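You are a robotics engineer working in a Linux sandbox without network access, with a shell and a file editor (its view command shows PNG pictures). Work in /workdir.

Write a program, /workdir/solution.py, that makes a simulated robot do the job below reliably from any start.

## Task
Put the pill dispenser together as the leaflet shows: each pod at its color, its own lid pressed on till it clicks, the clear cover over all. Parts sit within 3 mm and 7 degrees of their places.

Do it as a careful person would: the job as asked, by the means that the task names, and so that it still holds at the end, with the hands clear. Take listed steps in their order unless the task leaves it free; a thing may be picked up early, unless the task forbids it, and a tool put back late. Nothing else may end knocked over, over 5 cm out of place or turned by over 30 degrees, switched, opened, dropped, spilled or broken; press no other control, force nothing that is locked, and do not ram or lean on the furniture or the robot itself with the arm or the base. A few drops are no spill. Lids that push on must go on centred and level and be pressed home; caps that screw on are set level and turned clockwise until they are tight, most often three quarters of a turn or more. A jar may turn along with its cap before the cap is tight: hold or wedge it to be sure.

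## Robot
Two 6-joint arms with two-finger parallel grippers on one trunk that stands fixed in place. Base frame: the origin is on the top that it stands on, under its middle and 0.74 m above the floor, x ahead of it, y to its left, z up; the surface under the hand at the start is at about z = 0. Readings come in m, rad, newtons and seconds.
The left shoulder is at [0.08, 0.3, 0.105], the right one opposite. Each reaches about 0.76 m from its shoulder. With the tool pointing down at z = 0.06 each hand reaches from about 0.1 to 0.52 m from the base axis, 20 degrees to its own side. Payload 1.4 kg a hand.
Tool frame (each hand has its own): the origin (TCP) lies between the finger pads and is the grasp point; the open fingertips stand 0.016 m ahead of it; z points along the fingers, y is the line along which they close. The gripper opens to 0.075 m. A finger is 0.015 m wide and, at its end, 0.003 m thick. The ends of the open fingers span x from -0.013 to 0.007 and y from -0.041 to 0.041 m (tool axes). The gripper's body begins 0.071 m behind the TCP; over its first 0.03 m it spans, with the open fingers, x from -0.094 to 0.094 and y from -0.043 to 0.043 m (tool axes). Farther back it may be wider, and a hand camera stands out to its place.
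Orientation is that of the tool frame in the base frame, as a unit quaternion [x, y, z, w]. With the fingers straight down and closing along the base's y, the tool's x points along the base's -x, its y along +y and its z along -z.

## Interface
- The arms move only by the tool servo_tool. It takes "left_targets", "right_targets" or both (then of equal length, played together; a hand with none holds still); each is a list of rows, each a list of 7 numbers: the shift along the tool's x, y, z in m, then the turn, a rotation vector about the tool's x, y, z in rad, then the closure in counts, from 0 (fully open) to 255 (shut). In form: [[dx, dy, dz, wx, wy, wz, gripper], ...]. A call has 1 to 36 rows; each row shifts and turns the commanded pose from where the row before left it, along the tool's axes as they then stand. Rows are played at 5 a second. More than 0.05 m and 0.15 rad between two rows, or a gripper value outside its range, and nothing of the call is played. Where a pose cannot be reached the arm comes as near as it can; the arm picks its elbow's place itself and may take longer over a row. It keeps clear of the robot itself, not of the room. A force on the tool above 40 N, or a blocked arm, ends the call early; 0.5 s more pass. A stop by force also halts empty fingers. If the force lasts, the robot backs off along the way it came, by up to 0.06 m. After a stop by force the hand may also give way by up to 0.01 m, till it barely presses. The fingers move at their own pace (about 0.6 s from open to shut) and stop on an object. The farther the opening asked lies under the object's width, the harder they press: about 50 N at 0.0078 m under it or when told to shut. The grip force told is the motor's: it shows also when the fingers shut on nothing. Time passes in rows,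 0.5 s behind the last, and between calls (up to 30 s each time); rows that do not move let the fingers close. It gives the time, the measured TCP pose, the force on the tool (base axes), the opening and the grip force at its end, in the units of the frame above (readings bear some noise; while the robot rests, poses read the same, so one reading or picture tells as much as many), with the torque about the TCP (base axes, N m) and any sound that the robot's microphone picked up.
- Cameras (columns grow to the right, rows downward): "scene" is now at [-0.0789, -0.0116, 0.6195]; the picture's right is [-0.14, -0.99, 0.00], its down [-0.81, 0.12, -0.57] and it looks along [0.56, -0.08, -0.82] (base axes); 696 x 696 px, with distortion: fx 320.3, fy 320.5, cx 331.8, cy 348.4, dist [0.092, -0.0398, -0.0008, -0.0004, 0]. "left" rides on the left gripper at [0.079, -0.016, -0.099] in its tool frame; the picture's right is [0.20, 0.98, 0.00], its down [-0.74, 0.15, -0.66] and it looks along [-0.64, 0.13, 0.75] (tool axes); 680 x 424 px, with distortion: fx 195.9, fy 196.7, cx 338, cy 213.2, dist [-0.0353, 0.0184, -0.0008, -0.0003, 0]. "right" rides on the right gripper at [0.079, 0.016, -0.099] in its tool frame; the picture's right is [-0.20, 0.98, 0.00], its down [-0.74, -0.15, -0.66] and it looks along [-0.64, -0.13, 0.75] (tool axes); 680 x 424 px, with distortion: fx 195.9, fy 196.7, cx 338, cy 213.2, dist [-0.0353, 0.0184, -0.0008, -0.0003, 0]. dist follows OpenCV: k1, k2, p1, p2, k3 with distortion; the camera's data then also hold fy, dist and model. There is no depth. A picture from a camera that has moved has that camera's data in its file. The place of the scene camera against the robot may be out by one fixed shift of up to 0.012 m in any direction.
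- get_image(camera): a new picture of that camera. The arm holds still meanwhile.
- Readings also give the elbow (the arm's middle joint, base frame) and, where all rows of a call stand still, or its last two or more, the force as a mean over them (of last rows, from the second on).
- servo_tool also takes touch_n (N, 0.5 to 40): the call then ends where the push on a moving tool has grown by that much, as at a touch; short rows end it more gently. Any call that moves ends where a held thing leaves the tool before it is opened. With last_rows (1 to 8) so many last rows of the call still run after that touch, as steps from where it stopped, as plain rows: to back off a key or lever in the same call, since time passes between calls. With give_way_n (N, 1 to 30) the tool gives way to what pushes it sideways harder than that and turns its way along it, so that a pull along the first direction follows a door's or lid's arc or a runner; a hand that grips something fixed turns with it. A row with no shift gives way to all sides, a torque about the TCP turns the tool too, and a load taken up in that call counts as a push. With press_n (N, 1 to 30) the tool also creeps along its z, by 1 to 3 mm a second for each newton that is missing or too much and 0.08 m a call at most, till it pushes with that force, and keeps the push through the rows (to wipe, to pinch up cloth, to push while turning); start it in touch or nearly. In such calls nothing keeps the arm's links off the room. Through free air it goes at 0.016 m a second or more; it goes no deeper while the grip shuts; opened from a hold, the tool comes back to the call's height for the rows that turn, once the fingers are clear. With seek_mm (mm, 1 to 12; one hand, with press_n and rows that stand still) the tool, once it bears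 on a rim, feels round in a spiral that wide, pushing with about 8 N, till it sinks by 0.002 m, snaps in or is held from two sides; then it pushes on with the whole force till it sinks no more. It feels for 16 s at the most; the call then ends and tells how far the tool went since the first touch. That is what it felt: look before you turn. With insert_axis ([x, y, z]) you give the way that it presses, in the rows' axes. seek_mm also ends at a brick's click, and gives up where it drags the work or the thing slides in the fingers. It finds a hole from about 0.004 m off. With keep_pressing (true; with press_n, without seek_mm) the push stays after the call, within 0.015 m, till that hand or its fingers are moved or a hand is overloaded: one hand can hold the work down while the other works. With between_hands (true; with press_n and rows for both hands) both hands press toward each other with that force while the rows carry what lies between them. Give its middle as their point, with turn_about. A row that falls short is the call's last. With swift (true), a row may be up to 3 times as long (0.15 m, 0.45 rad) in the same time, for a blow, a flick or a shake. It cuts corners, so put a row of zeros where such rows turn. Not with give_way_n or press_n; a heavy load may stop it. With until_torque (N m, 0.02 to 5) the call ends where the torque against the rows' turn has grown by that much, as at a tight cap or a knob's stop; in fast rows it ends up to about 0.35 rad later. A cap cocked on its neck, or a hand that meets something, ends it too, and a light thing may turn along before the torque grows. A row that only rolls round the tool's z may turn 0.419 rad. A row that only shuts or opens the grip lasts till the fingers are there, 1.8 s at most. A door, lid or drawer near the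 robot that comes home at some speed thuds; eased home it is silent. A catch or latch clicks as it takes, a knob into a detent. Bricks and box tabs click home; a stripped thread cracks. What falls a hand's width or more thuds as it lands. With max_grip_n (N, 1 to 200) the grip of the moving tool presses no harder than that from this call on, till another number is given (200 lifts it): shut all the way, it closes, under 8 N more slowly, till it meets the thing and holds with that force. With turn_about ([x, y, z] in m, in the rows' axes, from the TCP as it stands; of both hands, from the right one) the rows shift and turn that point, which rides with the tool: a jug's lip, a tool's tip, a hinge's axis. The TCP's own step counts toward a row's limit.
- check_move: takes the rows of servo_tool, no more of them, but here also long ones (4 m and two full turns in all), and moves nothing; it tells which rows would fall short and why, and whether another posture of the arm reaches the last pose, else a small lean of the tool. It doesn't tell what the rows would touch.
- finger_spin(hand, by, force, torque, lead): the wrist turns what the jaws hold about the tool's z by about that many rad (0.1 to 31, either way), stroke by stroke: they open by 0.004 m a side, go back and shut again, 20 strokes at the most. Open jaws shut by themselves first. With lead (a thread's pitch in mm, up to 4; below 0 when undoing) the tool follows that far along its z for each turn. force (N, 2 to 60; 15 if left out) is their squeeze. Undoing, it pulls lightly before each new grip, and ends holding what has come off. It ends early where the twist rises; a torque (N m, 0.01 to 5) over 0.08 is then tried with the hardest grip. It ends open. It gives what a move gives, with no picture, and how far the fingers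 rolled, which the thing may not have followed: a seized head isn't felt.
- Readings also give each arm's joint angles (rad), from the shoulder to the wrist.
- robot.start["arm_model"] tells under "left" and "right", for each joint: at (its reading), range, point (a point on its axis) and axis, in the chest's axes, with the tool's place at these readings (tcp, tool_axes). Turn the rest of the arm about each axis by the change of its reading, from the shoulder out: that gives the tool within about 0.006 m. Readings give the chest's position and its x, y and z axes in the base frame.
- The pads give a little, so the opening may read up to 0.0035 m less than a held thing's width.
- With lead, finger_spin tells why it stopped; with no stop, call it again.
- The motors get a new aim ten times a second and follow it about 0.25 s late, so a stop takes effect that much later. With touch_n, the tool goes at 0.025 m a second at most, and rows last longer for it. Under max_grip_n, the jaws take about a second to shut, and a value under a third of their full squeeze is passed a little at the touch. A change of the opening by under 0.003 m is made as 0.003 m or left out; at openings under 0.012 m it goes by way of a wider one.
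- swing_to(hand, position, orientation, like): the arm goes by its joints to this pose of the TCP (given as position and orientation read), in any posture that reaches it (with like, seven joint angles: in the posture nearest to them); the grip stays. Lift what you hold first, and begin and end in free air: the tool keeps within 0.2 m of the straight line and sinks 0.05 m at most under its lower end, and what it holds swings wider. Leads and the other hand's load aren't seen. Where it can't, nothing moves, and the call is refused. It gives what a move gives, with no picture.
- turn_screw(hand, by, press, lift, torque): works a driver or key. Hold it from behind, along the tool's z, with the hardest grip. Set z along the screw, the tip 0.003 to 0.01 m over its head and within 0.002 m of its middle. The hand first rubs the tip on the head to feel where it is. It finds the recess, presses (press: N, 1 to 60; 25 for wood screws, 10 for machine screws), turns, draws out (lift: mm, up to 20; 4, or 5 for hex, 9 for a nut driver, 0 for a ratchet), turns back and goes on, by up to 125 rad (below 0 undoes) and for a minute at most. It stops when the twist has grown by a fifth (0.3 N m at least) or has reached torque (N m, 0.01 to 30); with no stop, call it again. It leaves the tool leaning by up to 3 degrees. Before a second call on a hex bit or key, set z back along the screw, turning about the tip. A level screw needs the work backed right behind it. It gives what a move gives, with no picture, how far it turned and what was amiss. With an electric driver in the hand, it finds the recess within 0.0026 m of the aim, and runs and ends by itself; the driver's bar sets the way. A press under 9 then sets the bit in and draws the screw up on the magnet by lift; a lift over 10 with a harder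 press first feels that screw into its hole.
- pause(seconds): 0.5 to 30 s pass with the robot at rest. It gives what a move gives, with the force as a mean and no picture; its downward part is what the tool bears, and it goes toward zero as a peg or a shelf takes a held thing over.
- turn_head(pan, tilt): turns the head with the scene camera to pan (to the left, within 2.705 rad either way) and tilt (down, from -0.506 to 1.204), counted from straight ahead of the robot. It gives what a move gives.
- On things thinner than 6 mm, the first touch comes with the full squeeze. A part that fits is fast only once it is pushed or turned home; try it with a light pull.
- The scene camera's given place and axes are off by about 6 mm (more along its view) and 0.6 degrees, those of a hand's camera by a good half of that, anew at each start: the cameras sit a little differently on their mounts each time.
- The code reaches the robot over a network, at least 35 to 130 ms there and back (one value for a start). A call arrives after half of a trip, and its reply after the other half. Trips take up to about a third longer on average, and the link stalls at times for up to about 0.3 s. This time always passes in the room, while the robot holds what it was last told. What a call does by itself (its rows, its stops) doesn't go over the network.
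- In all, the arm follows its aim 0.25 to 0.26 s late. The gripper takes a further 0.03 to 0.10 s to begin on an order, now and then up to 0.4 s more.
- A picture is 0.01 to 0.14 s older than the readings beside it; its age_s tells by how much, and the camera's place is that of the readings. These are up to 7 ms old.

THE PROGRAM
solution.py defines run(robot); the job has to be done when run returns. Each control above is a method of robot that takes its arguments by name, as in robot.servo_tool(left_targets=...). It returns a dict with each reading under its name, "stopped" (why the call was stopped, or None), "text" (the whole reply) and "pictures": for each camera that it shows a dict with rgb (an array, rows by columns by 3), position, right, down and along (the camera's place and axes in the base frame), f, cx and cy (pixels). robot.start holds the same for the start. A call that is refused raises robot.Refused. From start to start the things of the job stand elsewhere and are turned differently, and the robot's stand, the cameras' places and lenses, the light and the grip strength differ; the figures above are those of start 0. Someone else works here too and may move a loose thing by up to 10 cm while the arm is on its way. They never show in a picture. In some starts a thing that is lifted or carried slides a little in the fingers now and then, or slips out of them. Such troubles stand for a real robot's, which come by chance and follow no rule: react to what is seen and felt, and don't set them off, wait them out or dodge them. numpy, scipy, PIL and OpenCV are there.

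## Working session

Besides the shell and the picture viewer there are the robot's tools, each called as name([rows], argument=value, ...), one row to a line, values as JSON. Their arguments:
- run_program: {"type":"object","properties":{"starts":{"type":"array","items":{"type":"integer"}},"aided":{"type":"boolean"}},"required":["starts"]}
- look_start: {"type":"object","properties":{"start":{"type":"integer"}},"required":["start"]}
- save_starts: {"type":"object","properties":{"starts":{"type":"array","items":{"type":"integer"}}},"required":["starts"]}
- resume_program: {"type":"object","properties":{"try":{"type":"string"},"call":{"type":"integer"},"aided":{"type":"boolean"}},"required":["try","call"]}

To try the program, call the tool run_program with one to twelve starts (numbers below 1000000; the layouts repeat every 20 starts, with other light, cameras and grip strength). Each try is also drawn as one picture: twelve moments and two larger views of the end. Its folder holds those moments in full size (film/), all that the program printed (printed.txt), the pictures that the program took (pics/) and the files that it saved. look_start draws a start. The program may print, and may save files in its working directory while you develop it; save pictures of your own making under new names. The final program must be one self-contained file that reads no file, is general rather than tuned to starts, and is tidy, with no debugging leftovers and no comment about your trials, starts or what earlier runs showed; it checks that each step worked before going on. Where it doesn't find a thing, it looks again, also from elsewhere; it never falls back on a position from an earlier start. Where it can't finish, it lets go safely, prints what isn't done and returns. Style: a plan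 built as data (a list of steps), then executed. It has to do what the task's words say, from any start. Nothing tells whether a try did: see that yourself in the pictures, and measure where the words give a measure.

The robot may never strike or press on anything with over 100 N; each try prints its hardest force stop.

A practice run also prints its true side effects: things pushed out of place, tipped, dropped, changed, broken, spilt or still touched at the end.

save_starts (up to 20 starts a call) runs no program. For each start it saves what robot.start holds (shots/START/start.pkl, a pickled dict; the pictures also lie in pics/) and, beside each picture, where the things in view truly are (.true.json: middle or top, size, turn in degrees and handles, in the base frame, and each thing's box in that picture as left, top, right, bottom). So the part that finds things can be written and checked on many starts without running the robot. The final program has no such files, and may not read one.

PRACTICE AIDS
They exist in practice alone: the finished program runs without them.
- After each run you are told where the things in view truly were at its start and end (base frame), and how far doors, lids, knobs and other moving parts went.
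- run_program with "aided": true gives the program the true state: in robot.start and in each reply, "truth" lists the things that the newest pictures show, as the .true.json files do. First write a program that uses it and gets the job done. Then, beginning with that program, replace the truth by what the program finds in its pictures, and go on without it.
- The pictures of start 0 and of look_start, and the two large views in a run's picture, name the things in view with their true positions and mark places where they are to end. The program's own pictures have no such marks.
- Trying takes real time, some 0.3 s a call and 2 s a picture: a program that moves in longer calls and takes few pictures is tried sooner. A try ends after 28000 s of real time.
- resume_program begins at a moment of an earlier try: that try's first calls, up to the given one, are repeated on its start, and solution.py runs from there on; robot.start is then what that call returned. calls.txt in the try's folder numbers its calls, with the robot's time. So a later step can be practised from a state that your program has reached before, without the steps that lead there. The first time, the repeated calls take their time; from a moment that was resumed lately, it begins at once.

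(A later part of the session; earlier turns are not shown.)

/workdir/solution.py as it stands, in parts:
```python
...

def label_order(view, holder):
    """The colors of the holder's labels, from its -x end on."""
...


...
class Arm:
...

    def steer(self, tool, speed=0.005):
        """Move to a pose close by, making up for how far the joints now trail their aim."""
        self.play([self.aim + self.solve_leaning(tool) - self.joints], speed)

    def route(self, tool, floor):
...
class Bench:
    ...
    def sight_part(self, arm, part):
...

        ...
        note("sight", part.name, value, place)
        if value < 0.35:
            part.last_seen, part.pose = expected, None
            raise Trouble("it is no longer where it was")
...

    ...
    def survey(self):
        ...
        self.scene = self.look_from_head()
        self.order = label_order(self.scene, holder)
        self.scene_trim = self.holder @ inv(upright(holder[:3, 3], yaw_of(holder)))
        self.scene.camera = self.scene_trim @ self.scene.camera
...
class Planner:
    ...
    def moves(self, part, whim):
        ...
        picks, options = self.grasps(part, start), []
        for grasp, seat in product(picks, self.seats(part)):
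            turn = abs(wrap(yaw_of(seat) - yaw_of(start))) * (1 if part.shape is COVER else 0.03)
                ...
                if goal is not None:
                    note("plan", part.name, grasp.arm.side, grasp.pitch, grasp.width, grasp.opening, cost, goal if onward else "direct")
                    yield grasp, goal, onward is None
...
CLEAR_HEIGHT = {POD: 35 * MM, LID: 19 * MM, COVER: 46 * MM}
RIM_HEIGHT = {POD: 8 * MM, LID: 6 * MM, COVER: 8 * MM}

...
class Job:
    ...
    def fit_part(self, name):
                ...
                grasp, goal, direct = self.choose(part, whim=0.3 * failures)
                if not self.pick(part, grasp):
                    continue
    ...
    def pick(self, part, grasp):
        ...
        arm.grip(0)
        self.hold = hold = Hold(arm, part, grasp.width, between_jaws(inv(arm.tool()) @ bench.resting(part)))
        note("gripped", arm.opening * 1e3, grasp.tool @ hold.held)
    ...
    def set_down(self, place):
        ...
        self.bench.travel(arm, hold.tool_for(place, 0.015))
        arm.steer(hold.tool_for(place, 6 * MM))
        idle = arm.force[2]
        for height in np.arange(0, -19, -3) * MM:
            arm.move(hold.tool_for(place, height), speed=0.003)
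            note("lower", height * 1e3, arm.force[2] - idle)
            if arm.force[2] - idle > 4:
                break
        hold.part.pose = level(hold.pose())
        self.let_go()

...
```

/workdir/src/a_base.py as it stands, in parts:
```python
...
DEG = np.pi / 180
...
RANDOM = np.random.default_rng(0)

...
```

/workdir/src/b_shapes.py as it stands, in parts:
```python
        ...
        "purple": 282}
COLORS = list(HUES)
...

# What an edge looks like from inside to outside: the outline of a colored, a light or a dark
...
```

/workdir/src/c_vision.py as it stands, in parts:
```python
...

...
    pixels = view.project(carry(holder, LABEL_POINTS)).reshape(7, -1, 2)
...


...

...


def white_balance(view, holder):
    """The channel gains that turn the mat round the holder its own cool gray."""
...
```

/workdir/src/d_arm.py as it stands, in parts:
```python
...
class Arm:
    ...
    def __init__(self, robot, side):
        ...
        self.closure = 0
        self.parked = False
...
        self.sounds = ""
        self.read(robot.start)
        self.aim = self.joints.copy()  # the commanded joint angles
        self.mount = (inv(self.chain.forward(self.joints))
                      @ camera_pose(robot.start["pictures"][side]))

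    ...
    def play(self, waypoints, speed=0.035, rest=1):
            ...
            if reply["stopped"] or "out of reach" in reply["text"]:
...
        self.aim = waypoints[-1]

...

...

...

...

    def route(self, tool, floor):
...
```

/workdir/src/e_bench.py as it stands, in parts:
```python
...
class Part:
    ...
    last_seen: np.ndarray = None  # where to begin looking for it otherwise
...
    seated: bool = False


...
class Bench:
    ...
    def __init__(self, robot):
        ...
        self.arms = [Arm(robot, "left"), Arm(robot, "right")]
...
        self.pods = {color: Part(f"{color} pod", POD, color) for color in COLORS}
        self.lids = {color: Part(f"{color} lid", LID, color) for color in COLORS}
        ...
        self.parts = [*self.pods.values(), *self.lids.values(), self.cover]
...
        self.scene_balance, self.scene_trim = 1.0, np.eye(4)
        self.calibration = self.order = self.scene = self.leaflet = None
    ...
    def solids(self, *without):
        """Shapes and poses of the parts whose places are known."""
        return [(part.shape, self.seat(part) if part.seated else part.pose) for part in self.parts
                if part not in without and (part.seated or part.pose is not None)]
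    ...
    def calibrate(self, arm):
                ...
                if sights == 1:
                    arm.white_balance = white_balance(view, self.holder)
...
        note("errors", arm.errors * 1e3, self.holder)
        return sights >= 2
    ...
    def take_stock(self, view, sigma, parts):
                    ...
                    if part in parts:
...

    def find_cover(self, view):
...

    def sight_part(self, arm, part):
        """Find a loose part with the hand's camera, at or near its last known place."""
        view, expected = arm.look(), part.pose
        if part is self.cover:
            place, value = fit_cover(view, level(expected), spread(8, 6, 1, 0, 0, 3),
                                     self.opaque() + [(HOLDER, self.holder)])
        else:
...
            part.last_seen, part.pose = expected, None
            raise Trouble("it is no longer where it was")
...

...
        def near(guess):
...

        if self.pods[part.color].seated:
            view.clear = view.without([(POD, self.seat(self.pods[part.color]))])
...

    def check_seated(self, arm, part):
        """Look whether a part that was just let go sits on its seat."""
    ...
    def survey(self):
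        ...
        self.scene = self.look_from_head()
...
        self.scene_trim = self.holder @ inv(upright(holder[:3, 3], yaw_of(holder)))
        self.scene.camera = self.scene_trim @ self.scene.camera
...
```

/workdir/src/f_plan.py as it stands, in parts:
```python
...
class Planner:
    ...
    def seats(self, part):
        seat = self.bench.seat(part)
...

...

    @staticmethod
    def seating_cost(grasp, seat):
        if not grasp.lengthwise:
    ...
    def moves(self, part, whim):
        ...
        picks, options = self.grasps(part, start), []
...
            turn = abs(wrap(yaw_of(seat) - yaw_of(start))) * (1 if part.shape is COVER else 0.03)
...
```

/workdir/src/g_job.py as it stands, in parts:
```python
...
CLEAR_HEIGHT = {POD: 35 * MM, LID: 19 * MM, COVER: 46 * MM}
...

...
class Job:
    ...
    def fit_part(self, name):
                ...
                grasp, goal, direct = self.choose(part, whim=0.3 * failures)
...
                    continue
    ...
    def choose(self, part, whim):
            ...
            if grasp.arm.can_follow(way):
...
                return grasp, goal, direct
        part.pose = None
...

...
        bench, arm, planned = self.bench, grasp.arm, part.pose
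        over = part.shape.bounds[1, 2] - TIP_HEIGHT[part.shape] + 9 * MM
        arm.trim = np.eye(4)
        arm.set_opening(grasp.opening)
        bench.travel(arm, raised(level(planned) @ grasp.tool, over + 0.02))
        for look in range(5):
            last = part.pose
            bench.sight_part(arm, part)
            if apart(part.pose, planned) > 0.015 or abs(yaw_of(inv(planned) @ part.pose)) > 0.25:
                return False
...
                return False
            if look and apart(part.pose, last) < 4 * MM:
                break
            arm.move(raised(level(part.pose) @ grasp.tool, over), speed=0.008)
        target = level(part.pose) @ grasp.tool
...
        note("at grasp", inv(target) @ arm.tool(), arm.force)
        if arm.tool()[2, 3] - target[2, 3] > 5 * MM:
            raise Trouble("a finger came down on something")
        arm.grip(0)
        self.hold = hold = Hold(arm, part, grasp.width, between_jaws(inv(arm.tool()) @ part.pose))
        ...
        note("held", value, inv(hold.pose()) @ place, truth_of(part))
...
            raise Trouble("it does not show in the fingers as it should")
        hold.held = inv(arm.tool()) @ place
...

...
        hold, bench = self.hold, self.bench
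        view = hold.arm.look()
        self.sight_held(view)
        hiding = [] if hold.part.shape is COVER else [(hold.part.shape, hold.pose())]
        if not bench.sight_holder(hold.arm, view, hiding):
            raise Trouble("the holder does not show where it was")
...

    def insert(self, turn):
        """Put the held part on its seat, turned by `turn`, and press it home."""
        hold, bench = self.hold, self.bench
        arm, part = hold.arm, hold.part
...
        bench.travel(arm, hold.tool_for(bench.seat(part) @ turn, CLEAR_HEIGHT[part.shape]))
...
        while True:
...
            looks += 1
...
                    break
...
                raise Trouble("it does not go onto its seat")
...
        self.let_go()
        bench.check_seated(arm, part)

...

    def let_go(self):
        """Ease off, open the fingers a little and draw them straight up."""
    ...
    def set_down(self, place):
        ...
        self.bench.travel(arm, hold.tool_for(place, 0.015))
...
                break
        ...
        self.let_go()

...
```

View /workdir/v/a.png

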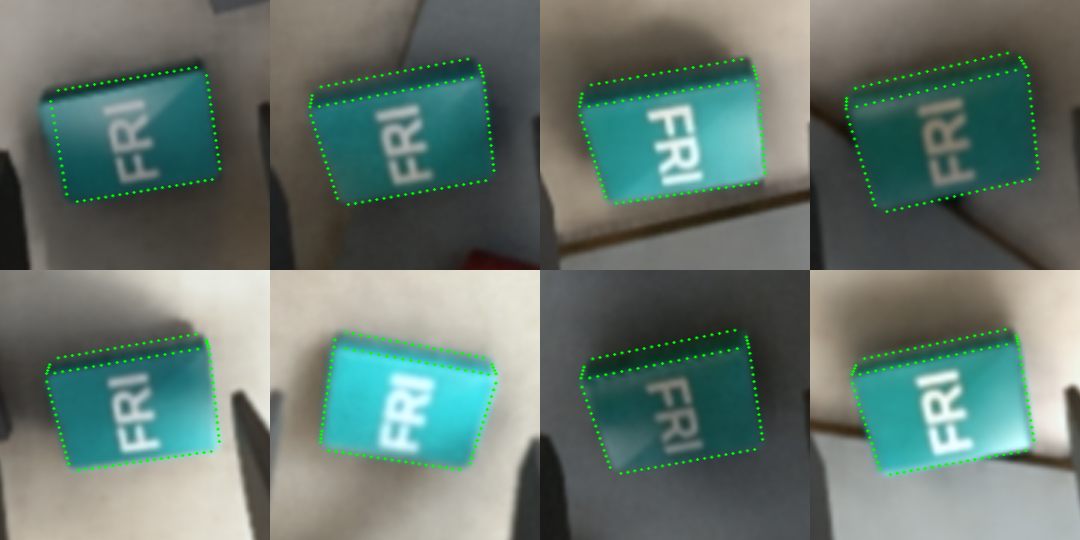

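```bash
cd /workdir; python3 - <<'E'
p='/workdir/src/d_arm.py'; s=open(p).read()
s=s.replace('''                self.aim = self.joints.copy()
                raise Trouble(f"the {self.side} arm stopped: {reply['stopped'] or 'out of reach'}")
''','''                for arm in (self, self.partner):  # a stop resets the commanded poses
                    arm.read(reply)
                    arm.aim = arm.joints.copy()
                raise Trouble(reply["stopped"] or f"the {self.side} arm fell short")
''')
s=s.replace('''        self.parked = False
''','''        self.parked = False
        self.partner = None
''')
s=s.replace('''    def steer(self, tool, speed=0.005):
        """Move to a pose close by, making up for how far the joints now trail their aim."""
        self.play([self.aim + self.solve_leaning(tool) - self.joints], speed)
''','''    def lag(self, point=(0, 0, FINGERTIP)):
        """The way from where a point of the tool is to where it is commanded to be."""
        return carry(self.tool(self.aim), point) - carry(self.tool(), point)

    def shifted(self, joints, shift):
        """The joint angles that shift the tool from this posture without turning it."""
        return self.solve_leaning(pose(shift) @ self.tool(joints))

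    def sideways(self):
        """The direction in which the turntable moves the tool toward the other arm."""
        return self.sign * unit(np.cross(self.tool()[:3, 3] - self.chain.base, UP))
''')
open(p,'w').write(s)
p='/workdir/src/a_base.py'; s=open(p).read()
s=s.replace("RANDOM = np","UP = np.array([0.0, 0.0, 1.0])\nRANDOM = np")
open(p,'w').write(s)

p='/workdir/src/c_vision.py'; s=open(p).read()
a=s.index("def label_order("); b=s.index("def white_balance(")
s=s[:a]+'''def label_votes(view, holder):
    """How strongly each of the holder's labels, from its -x end on, shows each color."""
    pixels = view.project(carry(holder, LABEL_POINTS)).reshape(7, -1, 2)
    return np.array([sample(view.purity(color) * view.clear, pixels).mean(1) for color in COLORS]).T


def reading_direction(view, lid, day):
    """Above zero if the day's name reads along the lid's x, below zero if against it."""
    def centred(ink):
        moments = cv2.moments(ink)
        mass = moments["m00"] + 1e-9
        middle = np.array([moments["m10"], moments["m01"]]) / mass
        size = np.sqrt(np.array([moments["mu20"], moments["mu02"]]) / mass)
        grid = np.dstack(np.meshgrid(np.linspace(-2, 2, 48), np.linspace(-2, 2, 20)))
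        ink = cv2.GaussianBlur(sample(ink, middle + size * grid), (0, 0), 0.8)
        return unit((ink - ink.mean()).ravel())

    spots = np.dstack([*np.meshgrid(np.arange(-13, 13, 0.25), np.arange(8, -8, -0.25), [11])]) * MM
    rgb = sample(view.rgb, view.project(carry(lid, spots)))
    ink = abs((rgb - np.median(rgb, axis=(0, 1))).mean(2))
    ink = np.clip(2 * ink / (np.percentile(ink, 95) + 1) - 0.7, 0, 1).astype(np.float32)
    drawn = cv2.putText(np.zeros((80, 180), np.uint8), day, (10, 60), cv2.FONT_HERSHEY_SIMPLEX, 2, 255, 8)
    seen, drawn = centred(ink), centred(drawn.astype(np.float32))
    return seen @ (drawn - drawn[::-1])


'''+s[b:]
open(p,'w').write(s)
p='/workdir/src/b_shapes.py'; s=open(p).read()
s=s.replace("COLORS = list(HUES)\n",'COLORS = list(HUES)\nDAYS = dict(zip(COLORS, ("MON", "TUE", "WED", "THU", "FRI", "SAT", "SUN")))\n')
open(p,'w').write(s)

p='/workdir/src/e_bench.py'; s=open(p).read()
s=s.replace('''    seated: bool = False
''','''    askew: bool = False  # it lies on an edge of something, so it has to be set down level first
    laid_level: bool = False
    oriented: bool = False  # the pose tells which way round the name on a lid reads
    seated: bool = False
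''')
s=s.replace('''        self.pods = {color''','''        self.arms[0].partner, self.arms[1].partner = self.arms[::-1]
        self.pods = {color''',1)
s=s.replace('''                    arm.white_balance = white_balance(view, self.holder)
''','''                    arm.white_balance = white_balance(view, self.holder)
                self.votes += label_votes(view, self.holder)
''')
s=s.replace("        self.order = label_order(self.scene, holder)\n","        self.order = [COLORS[k] for k in linear_sum_assignment(-self.votes)[1]]\n        note(self.order == COLORS, np.diag(self.votes) * 10)\n")
s=s.replace("        self.scene_balance, self.scene_trim","        self.votes = np.zeros((7, 7))\n        self.scene_balance, self.scene_trim",1)
s=s.replace('''                        part.pose = place
''','''                        part.pose, part.oriented = place, False
''')
a=s.index("    def sight_part("); b=s.index("    def check_seated(")
s=s[:a]+'''    def sight_part(self, arm, part):
        """Find a loose part with the hand's camera, at or near its last known place."""
        view, expected = arm.look(), part.pose
        if part is self.cover:
            place, value = fit_cover(view, level(expected), spread(8, 6, 1, 0, 0, 3),
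                                     self.opaque() + [(HOLDER, self.holder)])
        else:
            place, value = self.match_part(view, part)
        note("sight", part.name, value, place, "ASKEW" * part.askew)
        if value < 0.3:
            part.last_seen, part.pose = expected, None
            raise Trouble("it is no longer where it was")
        forward = place[:3, 0] @ expected[:3, 0]
        if part.shape is LID and not part.oriented and apart(place, arm.tool()) < 0.09:
            forward, part.oriented = reading_direction(view, place, DAYS[part.color]), True
            note("reads", forward)
        part.pose = place if forward > 0 else place @ HALF_TURN

    def match_part(self, view, part):
        """The best pose of a pod or lid near its last known place, and its rating."""
        def near(guess):
            return apart(guess, part.pose) < 0.14 and self.on_bench(guess)

        if self.pods[part.color].seated:
            view.clear = view.without([(POD, self.seat(self.pods[part.color]))])
        finds = find_parts(view, part.shape, part.color, part.pose[2, 3], near,
                           spread(10, 10, 4, 0.3, 0.3, 15))
        if not finds:
            return None, 0.0
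        value, flat = finds[0]
        free = fit(view, part.shape, flat.pose, spread(4, 4, 3, 8, 8, 5), part.color)
        part.askew = bool(not part.laid_level and free.share > flat.share + 0.08
                          and tilt_of(free.pose) > 6 * DEG)
        if part.askew:
            return free.pose, rating(view, part.shape, free, part.color)
        return level(flat.pose), value

'''+s[b:]
open(p,'w').write(s)

p='/workdir/src/f_plan.py'; s=open(p).read()
s=s.replace('''        seat = self.bench.seat(part)
        return [seat, seat @ HALF_TURN]
''','''        seat = self.bench.seat(part)
        return [seat] if part.oriented else [seat, seat @ HALF_TURN]
''')
s=s.replace("for grasp, seat in product(picks, self.seats(part)):","for grasp, seat in product(picks, () if part.askew else self.seats(part)):")
s=s.replace('''                    note("plan", part.name''','''                    note("option", part.name''')
open(p,'w').write(s)

p='/workdir/src/g_job.py'; s=open(p).read()
s=s.replace("RIM_HEIGHT = {POD: 8 * MM, LID: 6 * MM, COVER: 8 * MM}","RIM_HEIGHT = 8 * MM")
s=s.replace("if not self.pick(part, grasp):","if not self.pick(part, grasp, goal if direct else None):")
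a=s.index("    def pick("); b=s.index("        arm.grip(0)")
s=s[:a]+'''    def pick(self, part, grasp, seat):
        """Take the part up. False if a close look shows that the move has to be planned anew."""
        bench, arm, planned = self.bench, grasp.arm, part.pose
        over = part.shape.bounds[1, 2] - TIP_HEIGHT[part.shape] + 9 * MM
        arm.trim = np.eye(4)
        arm.set_opening(grasp.opening)
        bench.travel(arm, raised(level(planned) @ grasp.tool, over + 0.02))
        for look in range(5):
            last = part.pose
            bench.sight_part(arm, part)
            if apart(part.pose, planned) > 0.015 or abs(yaw_of(inv(planned) @ part.pose)) > 0.25:
                return False
            if seat is not None and not self.planner.may_go_to(part, seat):
                return False
            if look and apart(part.pose, last) < 4 * MM:
                break
            arm.move(raised(level(part.pose) @ grasp.tool, over), speed=0.008)
        target = level(part.pose) @ grasp.tool
        arm.move(pose(0.6 * arm.lag()) @ target, speed=0.008)
        note("at grasp", inv(target) @ arm.tool(), arm.force)
        if arm.tool()[2, 3] - target[2, 3] > 5 * MM:
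            raise Trouble("a finger came down on something")
'''+s[b:]
s=s.replace("bench.resting(part)","part.pose")
s=s.replace('''        if value < 0.35:
            raise Trouble("it does not show''','''        if value < 0.35 and seat is not None:
            raise Trouble("it does not show''')
a=s.index("    def take_aim("); b=s.index("    def let_go(")
s=s[:a]+'''    def take_aim(self):
        """Sight the held part and the holder in one picture; return the way from part to seat."""
        hold, bench = self.hold, self.bench
        view = hold.arm.look()
        self.sight_held(view)
        hiding = [] if hold.part.shape is COVER else [(hold.part.shape, hold.pose())]
        if not bench.sight_holder(hold.arm, view, hiding):
            raise Trouble("the holder does not show where it was")
        note("miss", inv(bench.seat(hold.part)) @ hold.pose() @ (np.eye(4) if (inv(bench.holder) @ hold.pose())[0, 0] > 0 else HALF_TURN), truth_of(hold.part))
        return (bench.seat(hold.part) - hold.pose())[:3, 3]

    def insert(self, turn):
        """Put the held part on its seat, turned by `turn`, and press it home."""
        hold, bench = self.hold, self.bench
        arm, part = hold.arm, hold.part
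        height = RIM_HEIGHT + 4.5 * MM
        bench.travel(arm, hold.tool_for(bench.seat(part) @ turn, CLEAR_HEIGHT[part.shape]))
        self.take_aim()
        hover = arm.solve_leaning(pose(0.6 * arm.lag()) @ hold.tool_for(bench.seat(part) @ turn, height))
        looks = landings = 0
        while True:
            # Coming in the same way each time leaves the joints' play and friction the same.
            run_up = (9 * MM * UP - 4 * MM * arm.sideways(), 6 * MM * UP)
            arm.play([*(arm.shifted(hover, way) for way in run_up), hover], speed=0.004)
            miss = self.take_aim() + height * UP
            miss[:2] += RANDOM.normal(size=2) * 0.3 * MM * np.clip(landings - 1, 0, 4)
            looks += 1
            if norm(miss[:2]) < (0.6 + 0.3 * looks) * MM:
                radial = miss - arm.sideways() * (arm.sideways() @ miss)
                if self.press(arm.shifted(hover, 0.5 * radial), height):
                    break
                miss[:2] = self.take_aim()[:2]
                arm.play([hover], speed=0.005, rest=0)
                looks, landings = 0, landings + 1
            if looks > 7 or landings > 7:
                raise Trouble("it does not go onto its seat")
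            hover = arm.shifted(hover, miss * (0.75, 0.75, 0.5))
        self.let_go()
        bench.check_seated(arm, part)

    def press(self, hover, height):
        """Lower the held part from `height` and press it home. False if it lands on the rim."""
        hold = self.hold
        arm, shape, seat = hold.arm, hold.part.shape, self.bench.seat(hold.part)
        arm.sounds = ""
        for depth in np.arange(2, 36, 6) * MM:
            arm.play([arm.shifted(hover, -(height + depth) * UP)], speed=0.004)
            gap, push = hold.pose()[2, 3] - seat[2, 3], arm.force[2]
            note("press", depth * 1e3, (inv(seat) @ hold.pose())[:3, 3] * 1e3, arm.force, arm.sounds)
            if arm.sounds and shape is LID:
                return True
            if push > 7 and gap > 4.5 * MM:
                return False
            if push > (32 if shape is LID else 9):
                return shape is not LID
        return False

'''+s[b:]
s=s.replace('''        arm.steer(hold.tool_for(place, 6 * MM))
        idle = arm.force[2]
        for height in np.arange(0, -19, -3) * MM:
            arm.move(hold.tool_for(place, height), speed=0.003)
            note("lower", height * 1e3, arm.force[2] - idle)
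            if arm.force[2] - idle > 4:
                break
        hold.part.pose = level(hold.pose())
''','''        for height in np.arange(0, -21, -4) * MM:
            arm.move(hold.tool_for(place, height), speed=0.004)
            if arm.force[2] > 6:
                break
        note("set down", height * 1e3, arm.force[2])
        hold.part.pose, hold.part.askew, hold.part.laid_level = level(hold.pose()), False, True
''')
s=s.replace("                return grasp, goal, direct","                note('plan', part.name, grasp.arm.side, grasp.pitch, grasp.width, grasp.opening, grasp.cost, 'direct' if direct else goal)\n                return grasp, goal, direct")
open(p,'w').write(s)
p='/workdir/src/f_plan.py'; s=open(p).read()
import re
s=re.sub(r' +note\("option".*\n','',s)
s=s.replace('''    @staticmethod
    def seating_cost''','''    def may_go_to(self, part, seat):
        return not part.askew and any(s[:3, 0] @ seat[:3, 0] > 0 for s in self.seats(part))

    @staticmethod
    def seating_cost''')
open(p,'w').write(s)
E
cat > c6.py <<'E'
exec(open('dev.py').read())
for d in sorted(glob.glob('runs/00[678]*')):
    L=Log(d[5:]); s=int(d.split('start')[1]); out=[]
    for l in open(d+'/notes.txt'):
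        if (' sight ' in l or '006' in d) and ' lid ' in l and not l.startswith('#24 '):
            n=int(l.split()[0][1:]); f=max(L.at(n,'LID'),key=lambda f:f['share']); v=L.view(f); t=tpose(truth(s)[f['color']+' pod lid'])
            out.append('%s %.2f'%(f['color'],reading_direction(v,f['pose'],DAYS[f['color']])*np.sign(t[:3,0]@f['pose'][:3,0])))
    print(d,out)
p=start(0)['pictures']['scene']; v=View(p,camera_pose(p)); print([v.on_level(np.array(q,float),0) for q in ((0,340),(60,275))])
E
python3 c6.py
cat > exp2.py <<'E'
_LIMIT=170
def run(robot):
    job=Job(robot); job.survey()
    for n in ('red pod','red lid','cover'): job.fit_part(n)
    job.stand_clear(); job.bench.look_from_head()
E
./mk.sh exp2.py
```

```text
runs/006_start11 ['yellow 0.05', 'yellow 0.03']
runs/007_start0 ['red 0.01', 'red 0.08', 'purple 0.35', 'purple 0.45', 'purple 0.48']
runs/007_start6 ['red 0.24', 'red 0.19']
runs/008_start1 ['teal -0.06', 'teal -0.09']
runs/008_start12 ['teal 0.16', 'teal 0.33']
runs/008_start19 ['teal 0.00', 'teal 0.19']
runs/008_start2 ['teal 0.19', 'teal 0.20']
runs/008_start5 ['teal 0.16', 'teal 0.16']
runs/008_start6 ['teal 0.40', 'teal 0.31']
runs/008_start7 ['teal 0.02', 'teal 0.15']
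runs/008_start9 ['teal -0.03', 'teal -0.03']
[array([0.47, 0.67, 0.  ]), array([0.68, 0.61, 0.  ])]
```

run_program(starts=[0,13,14], aided=true)

```text
start 0: the program ran to its end; ended at 162 s after 112 calls; force stops 0; side effects: none; picture: runs/009_start0/film.png
truly, at the start (base frame, m): red pill pod middle [0.357, 0.209, 0.02], turned -82.0 degrees; orange pill pod middle [0.133, 0.107, 0.014], turned 87.0 degrees; yellow pill pod middle [0.447, 0.215, 0.02], turned -83.0 degrees; green pill pod middle [0.308, 0.271, 0.02], turned -88.0 degrees; teal pill pod middle [0.419, 0.154, 0.02], turned -167.0 degrees; blue pill pod middle [0.208, 0.225, 0.02], turned -63.0 degrees; purple pill pod middle [0.362, 0.144, 0.02], turned -84.0 degrees; dispenser cover middle [0.46, -0.034, 0.026], turned -86.0 degrees; red pod lid middle [0.314, -0.298, 0.011], turned -122.0 degrees; orange pod lid middle [0.44, -0.217, 0.011], turned 7.0 degrees; yellow pod lid middle [0.388, -0.225, 0.011], turned -92.0 degrees; green pod lid middle [0.46, -0.297, 0.011], turned -51.0 degrees; teal pod lid middle [0.237, -0.173, 0.011], turned 8.0 degrees; blue pod lid middle [0.393, -0.29, 0.011], turned -83.0 degrees; purple pod lid middle [0.38, -0.376, 0.011], turned 15.0 degrees; pill pod holder middle [0.335, -0.043, 0.016], turned -86.0 degrees
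truly, at the end (base frame, m): red pill pod middle [0.333, 0.06, 0.032], turned -86.0 degrees; orange pill pod middle [0.133, 0.107, 0.014], turned 87.0 degrees; yellow pill pod middle [0.447, 0.215, 0.02], turned -83.0 degrees; green pill pod middle [0.308, 0.271, 0.02], turned -88.0 degrees; teal pill pod middle [0.419, 0.154, 0.02], turned -167.0 degrees; blue pill pod middle [0.208, 0.225, 0.02], turned -63.0 degrees; purple pill pod middle [0.362, 0.144, 0.02], turned -84.0 degrees; dispenser cover middle [0.34, -0.044, 0.038], turned -86.0 degrees; red pod lid middle [0.333, 0.06, 0.045], turned -86.0 degrees; orange pod lid middle [0.44, -0.217, 0.011], turned 7.0 degrees; yellow pod lid middle [0.388, -0.225, 0.011], turned -92.0 degrees; green pod lid middle [0.46, -0.297, 0.011], turned -51.0 degrees; teal pod lid middle [0.237, -0.173, 0.011], turned 8.0 degrees; blue pod lid middle [0.393, -0.29, 0.011], turned -83.0 degrees; purple pod lid middle [0.38, -0.376, 0.011], turned 15.0 degrees; coral towel middle [0.371, -0.577, 0.021], its own corners [[0.323, -0.467, 0.006], [0.292, -0.577, 0.006], [0.28, -0.698, 0.007], [0.356, -0.484, 0.042]], 29% lying open

start 13: the program ran to its end; ended at 159 s after 96 calls; force stops 0; side effects: none; picture: runs/009_start13/film.png
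truly, at the start (base frame, m): red pill pod middle [0.316, 0.251, 0.019], turned -8.0 degrees; orange pill pod middle [0.215, 0.175, 0.019], turned -84.0 degrees; yellow pill pod middle [0.362, 0.309, 0.019], turned -154.0 degrees; green pill pod middle [0.235, 0.311, 0.019], turned -81.0 degrees; teal pill pod middle [0.392, 0.209, 0.019], turned -73.0 degrees; blue pill pod middle [0.031, 0.103, 0.013], turned -150.0 degrees; purple pill pod middle [0.304, 0.192, 0.019], turned -77.0 degrees; dispenser cover middle [0.432, 0.008, 0.025], turned 119.0 degrees; red pod lid middle [0.306, -0.242, 0.011], turned -49.0 degrees; orange pod lid middle [0.462, -0.154, 0.011], turned -74.0 degrees; yellow pod lid middle [0.355, -0.186, 0.011], turned -171.0 degrees; green pod lid middle [0.465, -0.232, 0.011], turned -1.0 degrees; teal pod lid middle [0.238, -0.149, 0.011], turned -152.0 degrees; blue pod lid middle [0.386, -0.235, 0.011], turned -76.0 degrees; purple pod lid middle [0.344, -0.334, 0.011], turned -164.0 degrees; coral towel middle [0.399, -0.523, 0.021], its own corners [[0.338, -0.42, 0.005], [0.32, -0.533, 0.006], [0.323, -0.654, 0.007], [0.373, -0.432, 0.042]], 29% lying open
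truly, at the end (base frame, m): red pill pod middle [0.284, 0.106, 0.031], turned -79.0 degrees; orange pill pod middle [0.215, 0.175, 0.019], turned -84.0 degrees; yellow pill pod middle [0.362, 0.309, 0.019], turned -154.0 degrees; green pill pod middle [0.235, 0.311, 0.019], turned -81.0 degrees; teal pill pod middle [0.392, 0.209, 0.019], turned -73.0 degrees; blue pill pod middle [0.031, 0.103, 0.013], turned -150.0 degrees; purple pill pod middle [0.304, 0.192, 0.019], turned -77.0 degrees; dispenser cover middle [0.305, 0.002, 0.037], turned 101.0 degrees; red pod lid middle [0.284, 0.106, 0.045], turned -78.0 degrees; orange pod lid middle [0.462, -0.154, 0.011], turned -74.0 degrees; yellow pod lid middle [0.355, -0.186, 0.011], turned -171.0 degrees; green pod lid middle [0.465, -0.232, 0.011], turned -1.0 degrees; teal pod lid middle [0.238, -0.149, 0.011], turned -152.0 degrees; blue pod lid middle [0.386, -0.235, 0.011], turned -76.0 degrees; purple pod lid middle [0.344, -0.334, 0.011], turned -164.0 degrees; coral towel middle [0.399, -0.523, 0.021], its own corners [[0.338, -0.42, 0.005], [0.32, -0.533, 0.006], [0.323, -0.654, 0.007], [0.373, -0.432, 0.042]], 29% lying open

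start 14: the program ran to its end; ended at 163 s after 109 calls; force stops 0; side effects: none; picture: runs/009_start14/film.png
truly, at the start (base frame, m): red pill pod middle [0.398, 0.195, 0.011], turned 36.0 degrees; orange pill pod middle [0.238, 0.118, 0.011], turned 147.0 degrees; yellow pill pod middle [0.456, 0.135, 0.011], turned -97.0 degrees; green pill pod middle [0.325, 0.229, 0.011], turned 59.0 degrees; teal pill pod middle [0.412, 0.068, 0.011], turned 163.0 degrees; blue pill pod middle [0.206, 0.197, 0.009], turned -134.0 degrees; purple pill pod middle [0.356, 0.085, 0.011], turned -98.0 degrees; dispenser cover middle [0.409, -0.111, 0.017], turned -100.0 degrees; red pod lid middle [0.192, -0.314, 0.002], turned -112.0 degrees; orange pod lid middle [0.383, -0.294, 0.002], turned -95.0 degrees; yellow pod lid middle [0.315, -0.278, 0.002], turned 48.0 degrees; green pod lid middle [0.332, -0.366, 0.002], turned -175.0 degrees; teal pod lid middle [0.171, -0.236, 0.002], turned -127.0 degrees; blue pod lid middle [0.256, -0.35, 0.002], turned -76.0 degrees; purple pod lid middle [0.228, -0.4, 0.002], turned -105.0 degrees; pill dispenser leaflet middle [0.591, -0.15, 0.124], turned -98.0 degrees
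truly, at the end (base frame, m): red pill pod middle [0.307, 0.011, 0.023], turned -100.0 degrees; orange pill pod middle [0.238, 0.118, 0.011], turned 147.0 degrees; yellow pill pod middle [0.456, 0.135, 0.011], turned -97.0 degrees; green pill pod middle [0.325, 0.229, 0.011], turned 59.0 degrees; teal pill pod middle [0.412, 0.068, 0.011], turned 163.0 degrees; blue pill pod middle [0.206, 0.197, 0.009], turned -134.0 degrees; purple pill pod middle [0.356, 0.085, 0.011], turned -98.0 degrees; dispenser cover middle [0.291, -0.091, 0.029], turned -99.0 degrees; red pod lid middle [0.307, 0.011, 0.037], turned -100.0 degrees; orange pod lid middle [0.383, -0.294, 0.002], turned -95.0 degrees; yellow pod lid middle [0.315, -0.278, 0.002], turned 48.0 degrees; green pod lid middle [0.332, -0.366, 0.002], turned -175.0 degrees; teal pod lid middle [0.171, -0.236, 0.002], turned -127.0 degrees; blue pod lid middle [0.256, -0.35, 0.002], turned -76.0 degrees; purple pod lid middle [0.228, -0.4, 0.002], turned -105.0 degrees; coral towel middle [0.194, -0.617, 0.013], its own corners [[0.173, -0.499, -0.003], [0.117, -0.599, -0.003], [0.077, -0.713, -0.002], [0.201, -0.523, 0.033]], 29% lying open
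```

```bash
cd /workdir && ls && wc -l src/*.py && cat mk.sh devtail.py && cat src/z_run.py && ls runs | tail -20
```

```text
__pycache__
c0.py
c1.py
c2.py
c3.py
c4.py
c5.py
c6.py
d1.py
d2.py
dev.py
devtail.py
exp1.py
exp2.py
exp3.py
g1.py
g2.py
g3.py
g4.py
g5.py
g6.py
geo.py
holders.pkl
kin.py
mk.sh
mont.py
pics
runs
shots
solution.py
src
start0
survey.py
t1.py
t2.py
t3.py
t4.py
v
xlib.py
  102 src/a_base.py
  154 src/b_shapes.py
  385 src/c_vision.py
  278 src/d_arm.py
  238 src/e_bench.py
  126 src/f_plan.py
  232 src/g_job.py
   12 src/z_run.py
 1527 total
#!/bin/bash
cd /workdir; cat src/[a-y]_*.py ${1:-src/z_run.py} devtail.py > solution.py; python3 -m py_compile solution.py


# ---- development logging
import pickle as _pk, time as _time, traceback as _tb
_LOG=[]; _FITS=[]; _N=[0]; _LIMIT=globals().get('_LIMIT',900)
def note(*a):
    def f(x):
        if isinstance(x,np.ndarray) and x.shape==(4,4): return '<'+' '.join('%.1f'%v for v in untwist(x)/spread(1,1,1,1,1,1))+'>'
        if isinstance(x,np.ndarray): return '['+' '.join('%.1f'%v for v in x.ravel())+']'
        if isinstance(x,(float,np.floating)): return '%.3g'%x
        return str(x)
    print('#%d'%_N[0],*map(f,a),file=_OUT); _OUT.flush()
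def truth_of(part):
    name={POD:'%s pill pod',LID:'%s pod lid',COVER:'dispenser cover%.0s'}[part.shape]%part.color
    for t in _LOG[-1][2].get('truth',[]):
        if t['name']==name: return 'T%s %s %s'%([round(x*1e3) for x in t['centre']],t['yaw'],t['tilt'])
    return ''
class _Spy:
    def __init__(s,r): s.r=r; s.start=r.start; s.Refused=r.Refused
    def __getattr__(s,n):
        def call(**k):
            _N[0]+=1
            if _N[0]>_LIMIT: raise SystemError('call limit')
            o=getattr(s.r,n)(**k); _LOG.append((n,k,o))
            if o.get('stopped') or 'heard' in o or (n=='servo_tool' and 'out of reach' in o['text']): note('REPLY',n,o['stopped'],o.get('heard'),[l for l in o['text'].split('\n') if 'reach' in l])
            return o
        return call
_fit=fit
def fit(view,shape,expected,sigma,color=None,others=(),reach=6,start=None):
    m=_fit(view,shape,expected,sigma,color,others,reach,start); nm={POD:'POD',LID:'LID',HOLDER:'HOLDER',COVER:'COVER'}
    if shape in nm: _FITS.append(dict(n=view.n,cam=view.camera.copy(),wb=view.wb,clear=np.packbits(view.clear>0),shape=nm[shape],expected=expected,sigma=sigma,color=color,others=[(nm[a],b) for a,b in others if a in nm],reach=reach,start=start,pose=m.pose,share=m.share))
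    return m
_vi=View.__init__
def _vinit(s,p,c,wb=1.0): _vi(s,p,c,wb); s.n=_N[0]; s.wb=wb
View.__init__=_vinit
_run=run
def run(robot):
    global _OUT
    _OUT=open('notes.txt','w'); t=_time.time()
    try: _run(_Spy(robot))
    except Exception: print(_tb.format_exc()[-700:]); note(_tb.format_exc())
    finally:
        note('real',_time.time()-t,'cpu',_time.process_time(),'pics',sum(n=='get_image' for n,_,_ in _LOG))
        _pk.dump((robot.start,_LOG,_FITS),open('log.pkl','wb'))


PLAN = ([(Job.survey,)]
        + [(Job.fit_part, f"{color} pod") for color in COLORS]
        + [(Job.fit_part, f"{color} lid") for color in COLORS]
        + [(Job.fit_part, "cover"), (Job.stand_clear,)])


def run(robot):
    job = Job(robot)
    for step, *arguments in PLAN:
        step(job, *arguments)
002_start1
003_start0
004_start0
005_start0
006_start11
007_start0
007_start6
008_start1
008_start12
008_start19
008_start2
008_start5
008_start6
008_start7
008_start9
009_start0
009_start13
009_start14
```

```bash
cd /workdir && cat src/a_base.py src/b_shapes.py
```

```text
"""Assemble the pill dispenser: pods into the holder, lids onto the pods, the cover over all.

The arms' readings are too coarse for these fits, so every grasp and every fit is aimed with the
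hand camera, by matching models of the parts to the edges in its picture. Poses are 4 x 4 matrices
in the base frame. A thing's own frame lies in the middle of its underside, with x along the row
of pockets (when assembled) and z up.
"""
from dataclasses import dataclass
from itertools import product

import cv2
import numpy as np
from numpy.linalg import inv, norm
from scipy.optimize import linear_sum_assignment
from scipy.spatial.transform import Rotation

MM = 1e-3
DEG = np.pi / 180
UP = np.array([0.0, 0.0, 1.0])
RANDOM = np.random.default_rng(0)


class Trouble(Exception):
    """A step did not go as planned."""


# ---------------------------------------------------------------- poses

def pose(shift=(0, 0, 0), turn=(0, 0, 0)):
    """The pose (or stack of poses) with this shift and rotation vector."""
    shift, turn = np.broadcast_arrays(np.array(shift, float), np.array(turn, float))
    result = np.tile(np.eye(4), shift.shape[:-1] + (1, 1))
    result[..., :3, :3] = Rotation.from_rotvec(turn.copy()).as_matrix()
    result[..., :3, 3] = shift
    return result


def twist(vector):
    """The pose (or stack of poses) for six numbers: shift, then rotation vector."""
    return pose(vector[..., :3], vector[..., 3:6])


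def untwist(matrix):
    return np.r_[matrix[:3, 3], Rotation.from_matrix(matrix[:3, :3]).as_rotvec()]


def carry(matrix, points):
    """Points carried by a pose, or by each of a stack of poses."""
    shift = matrix[:3, 3] if matrix.ndim == 2 else matrix[:, None, :3, 3]
    return np.asarray(points) @ np.swapaxes(matrix[..., :3, :3], -1, -2) + shift


def yaw_of(matrix):
    return np.arctan2(matrix[1, 0], matrix[0, 0])


def upright(place, yaw):
    return pose(place, (0, 0, yaw))


def level(matrix):
    return upright(matrix[:3, 3], yaw_of(matrix))


def raised(matrix, height):
    return pose((0, 0, height)) @ matrix


def tilt_of(matrix):
    return np.arccos(np.clip(matrix[2, 2], -1, 1))


def apart(first, second):
    return norm(first[:3, 3] - second[:3, 3])


def wrap(angle, period=2 * np.pi):
    return (angle + period / 2) % period - period / 2


def unit(vectors):
    return vectors / (norm(vectors, axis=-1, keepdims=True) + 1e-12)


def spread(*values):
    """Six uncertainties of a pose, from three in mm and three in degrees."""
    return np.array(values, float) * [MM, MM, MM, DEG, DEG, DEG]


def scatter(poses, sigma):
    """Each of the poses, disturbed at random in its own frame."""
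    return poses @ twist(RANDOM.normal(size=(len(poses), 6)) * sigma)


def search(score, poses, sigma, rounds=7):
    """The best pose and its score, found by sampling ever closer round the best ones so far."""
    for step in range(rounds):
        scores = np.concatenate([score(poses[i:i + 2000]) for i in range(0, len(poses), 2000)])
        best = poses[np.argsort(-scores)[:12]]
        poses = np.concatenate([best, scatter(np.repeat(best, 60, 0), sigma * 0.65 ** step)])
    return best[0], scores.max()


# ---------------------------------------------------------------- the things' shapes

HUES = {"red": 0, "orange": 23, "yellow": 48, "green": 105, "teal": 178, "blue": 226,
        "purple": 282}
COLORS = list(HUES)
DAYS = dict(zip(COLORS, ("MON", "TUE", "WED", "THU", "FRI", "SAT", "SUN")))

# What an edge looks like from inside to outside: the outline of a colored, a light or a dark
# thing, a lit top turning into a shaded side, or the border of a label.
COLORED, LIGHT, DARK, CREASE, LABEL = range(5)

POCKET_PITCH, POCKET_Y, POCKET_FLOOR, POCKET_RIM = 35 * MM, 5.5 * MM, 12 * MM, 20 * MM
MAT_THICKNESS = 6 * MM


def box(half_x, half_y, bottom, top, x=0.0, y=0.0):
    """The lowest and highest corner of a box given in mm."""
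    return np.array([[x - half_x, y - half_y, bottom], [x + half_x, y + half_y, top]]) * MM


def corners(block):
    return np.array(list(product(*block.T)))


def outline_edges(block, kind, radius, foot_radius):
    """A box's rounded edges, each as (start, end, normals of its two faces, radius, kind)."""
    edges, axes = [], np.eye(3)
    for (along, first, second), i, j in product([(0, 2, 1), (1, 2, 0), (2, 1, 0)], (0, 1), (0, 1)):
        rounding = (foot_radius if (first, i) == (2, 0) else radius) * MM
        normals = axes[first] * (2 * i - 1), axes[second] * (2 * j - 1)
        ends = block.copy()
        ends[:, first], ends[:, second] = block[i, first], block[j, second]
        edges.append((*(ends - rounding * sum(normals)), *normals, rounding, kind))
    return edges


def top_edges(block, kind, hollow=False):
    """The four edges round the top of a box, or round the mouth of a hollow."""
    return [(start, end, top, -side if hollow else side, 0.0, kind)
            for start, end, top, side, _, _ in outline_edges(block, kind, 0, 0) if top[2] > 0]


class Shape:
    """A thing's solid boxes and points sampled along its edges."""

    def __init__(self, boxes, edges, step):
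        self.boxes = np.array(boxes)
        self.corners = np.concatenate([corners(block) for block in boxes])
        self.bounds = np.array([self.corners.min(0), self.corners.max(0)])
        self.middle = self.bounds.mean(0)
        samples = []
        for start, end, *rest in edges:
            length = norm(end - start)
            margin = min(2.5 * MM / length, 0.4)
            for share in np.linspace(margin, 1 - margin, max(2, int(length / step) - 1)):
                samples.append((start + share * (end - start), unit(end - start), *rest))
        self.point, self.along, self.face, self.side, self.radius, self.kind = map(
            np.array, zip(*samples))

    def edges_from(self, eye):
        """The edge points that show from `eye`, their directions, outward vectors and kinds."""
        sight = unit(eye - self.point)
        face, side = (self.face * sight).sum(1), (self.side * sight).sum(1)
        across = unit(np.cross(self.along, sight))
        across *= np.sign((across * (self.face + self.side)).sum(1))[:, None]
        point = self.point + across * self.radius[:, None]
        outline = self.kind < CREASE
        beside = point + across * 0.7 * MM
        free = ~self.hides(eye, beside + (beside - eye))
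        inner = (face > 0.15) & ((side > 0.15) | (side < -0.02) | (self.kind == LABEL))
        inner &= ~self.hides(eye, point + sight * 2 * MM) & ~free
        keep = np.where(outline, (face * side < 0) & free, inner)
        outward = np.where(outline[:, None], across, self.side)
        return point[keep], self.along[keep], outward[keep], self.kind[keep]

    def hides(self, eye, points, margin=0.0):
        """Whether the shape lies between `eye` and each point (all in its own frame)."""
        rays = (points - eye + 1e-12)[:, None]
        first = (self.boxes[:, 0] - margin - eye) / rays
        second = (self.boxes[:, 1] + margin - eye) / rays
        enter, leave = np.minimum(first, second).max(2), np.maximum(first, second).min(2)
        return ((enter < leave) & (enter < 1) & (leave > 0)).any(1)

    def distance(self, points):
        """How far each point (in the shape's own frame) lies outside it."""
        points = points[..., None, :]
        beyond = np.maximum(self.boxes[:, 0] - points, points - self.boxes[:, 1])
        return norm(np.maximum(beyond, 0), axis=-1).min(-1)


def pod_shape():
    body, neck, mouth = box(15, 21, 0, 22), box(12.8, 18.8, 22, 28), box(10.3, 16.3, 22, 28)
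    return Shape([body, neck],
                 outline_edges(body, COLORED, 1.0, 0.5) + outline_edges(neck, COLORED, 0.6, 0)
                 + top_edges(mouth, CREASE, hollow=True) + top_edges(neck, CREASE), 2.5 * MM)


def lid_shape(bottom):
    body = box(15, 21, bottom, 11)
    return Shape([body], outline_edges(body, COLORED, 1.5, 0.5)
                 + top_edges(box(14.7, 20.7, 0, 10.4), CREASE), 2 * MM)


def holder_shape():
    plate, frame = box(132, 38.5, 0, 12), box(124.3, 24.6, 12, 20, y=5.5)
    edges = outline_edges(plate, LIGHT, 2.2, 2.2) + top_edges(frame, CREASE)
    for x in np.arange(-3, 4) * 35:
        edges += top_edges(box(15.7, 21.7, 12, 20, x, 5.5), CREASE, hollow=True)
        edges += top_edges(box(15.1, 5.5, 12, 12.3, x, -30.6), LABEL)
    return Shape([plate, frame], edges, 4 * MM)


def plain_shape(block):
    return Shape([block], outline_edges(block, LIGHT, 0, 0), 20 * MM)


POD, LID, CLOSED_POD, HOLDER = pod_shape(), lid_shape(0), lid_shape(-14), holder_shape()
COVER = plain_shape(box(127, 28, 0, 40))
LEAFLET = plain_shape(box(240, 60, 0, 300, y=325))  # where it may stand, in the holder's frame


def hand_points(opening):
    """Points on the fingers, the gripper's body and the camera, in the tool frame."""
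    slices = ((17, -9, 3), (11, -13, 4), (5, -18, 5), (-10, -31, 8), (-30, -48, 16))
    fingers = [(x, side * (opening / MM / 2 + y), z) for z, back, thickness in slices
               for x in np.linspace(back, 7, 4) for y in (0, thickness) for side in (-1, 1)]
    body = list(product((-75, -30, 15), (-85, 0, 85), (-65, -100)))
    camera = list(product((60, 100), (-40, 0, 40), (-85,)))
    return np.array(fingers + body + camera) * MM


class Fingers:
    """The two fingers' outlines as the hand's own camera sees them, in the tool frame."""

    OUTLINES = np.array([
        [(-54.0, -2.6, -37.5), (-9.3, 0.1, 13.5), (4.4, -0.6, 18.6), (6.0, -3.0, 16.6),
         (5.9, -7.8, -10.4), (5.9, -25.0, -51.8)],
        [(-48.3, 1.8, -32.7), (-7.1, -0.4, 15.3), (4.7, 0.1, 17.6), (8.0, 1.2, 14.1),
         (8.1, 5.9, -12.6), (8.8, 19.5, -47.1)]]) * MM

    def __init__(self, sign, opening):
        shifts = np.array([[(0, -opening / 2, 0)], [(0, opening / 2, 0)]])
        self.outlines = (self.OUTLINES + shifts) * (1, sign, 1)

    def edges_from(self, _eye):
        samples = []
        for line in self.outlines:
            for start, end, count in zip(line, line[1:], (14, 4, 2, 8, 12)):
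                for share in np.linspace(0.15, 0.85, count):
                    point = start + share * (end - start)
                    samples.append((point, unit(end - start), unit(point - line.mean(0)), DARK))
        return tuple(map(np.array, zip(*samples)))
```

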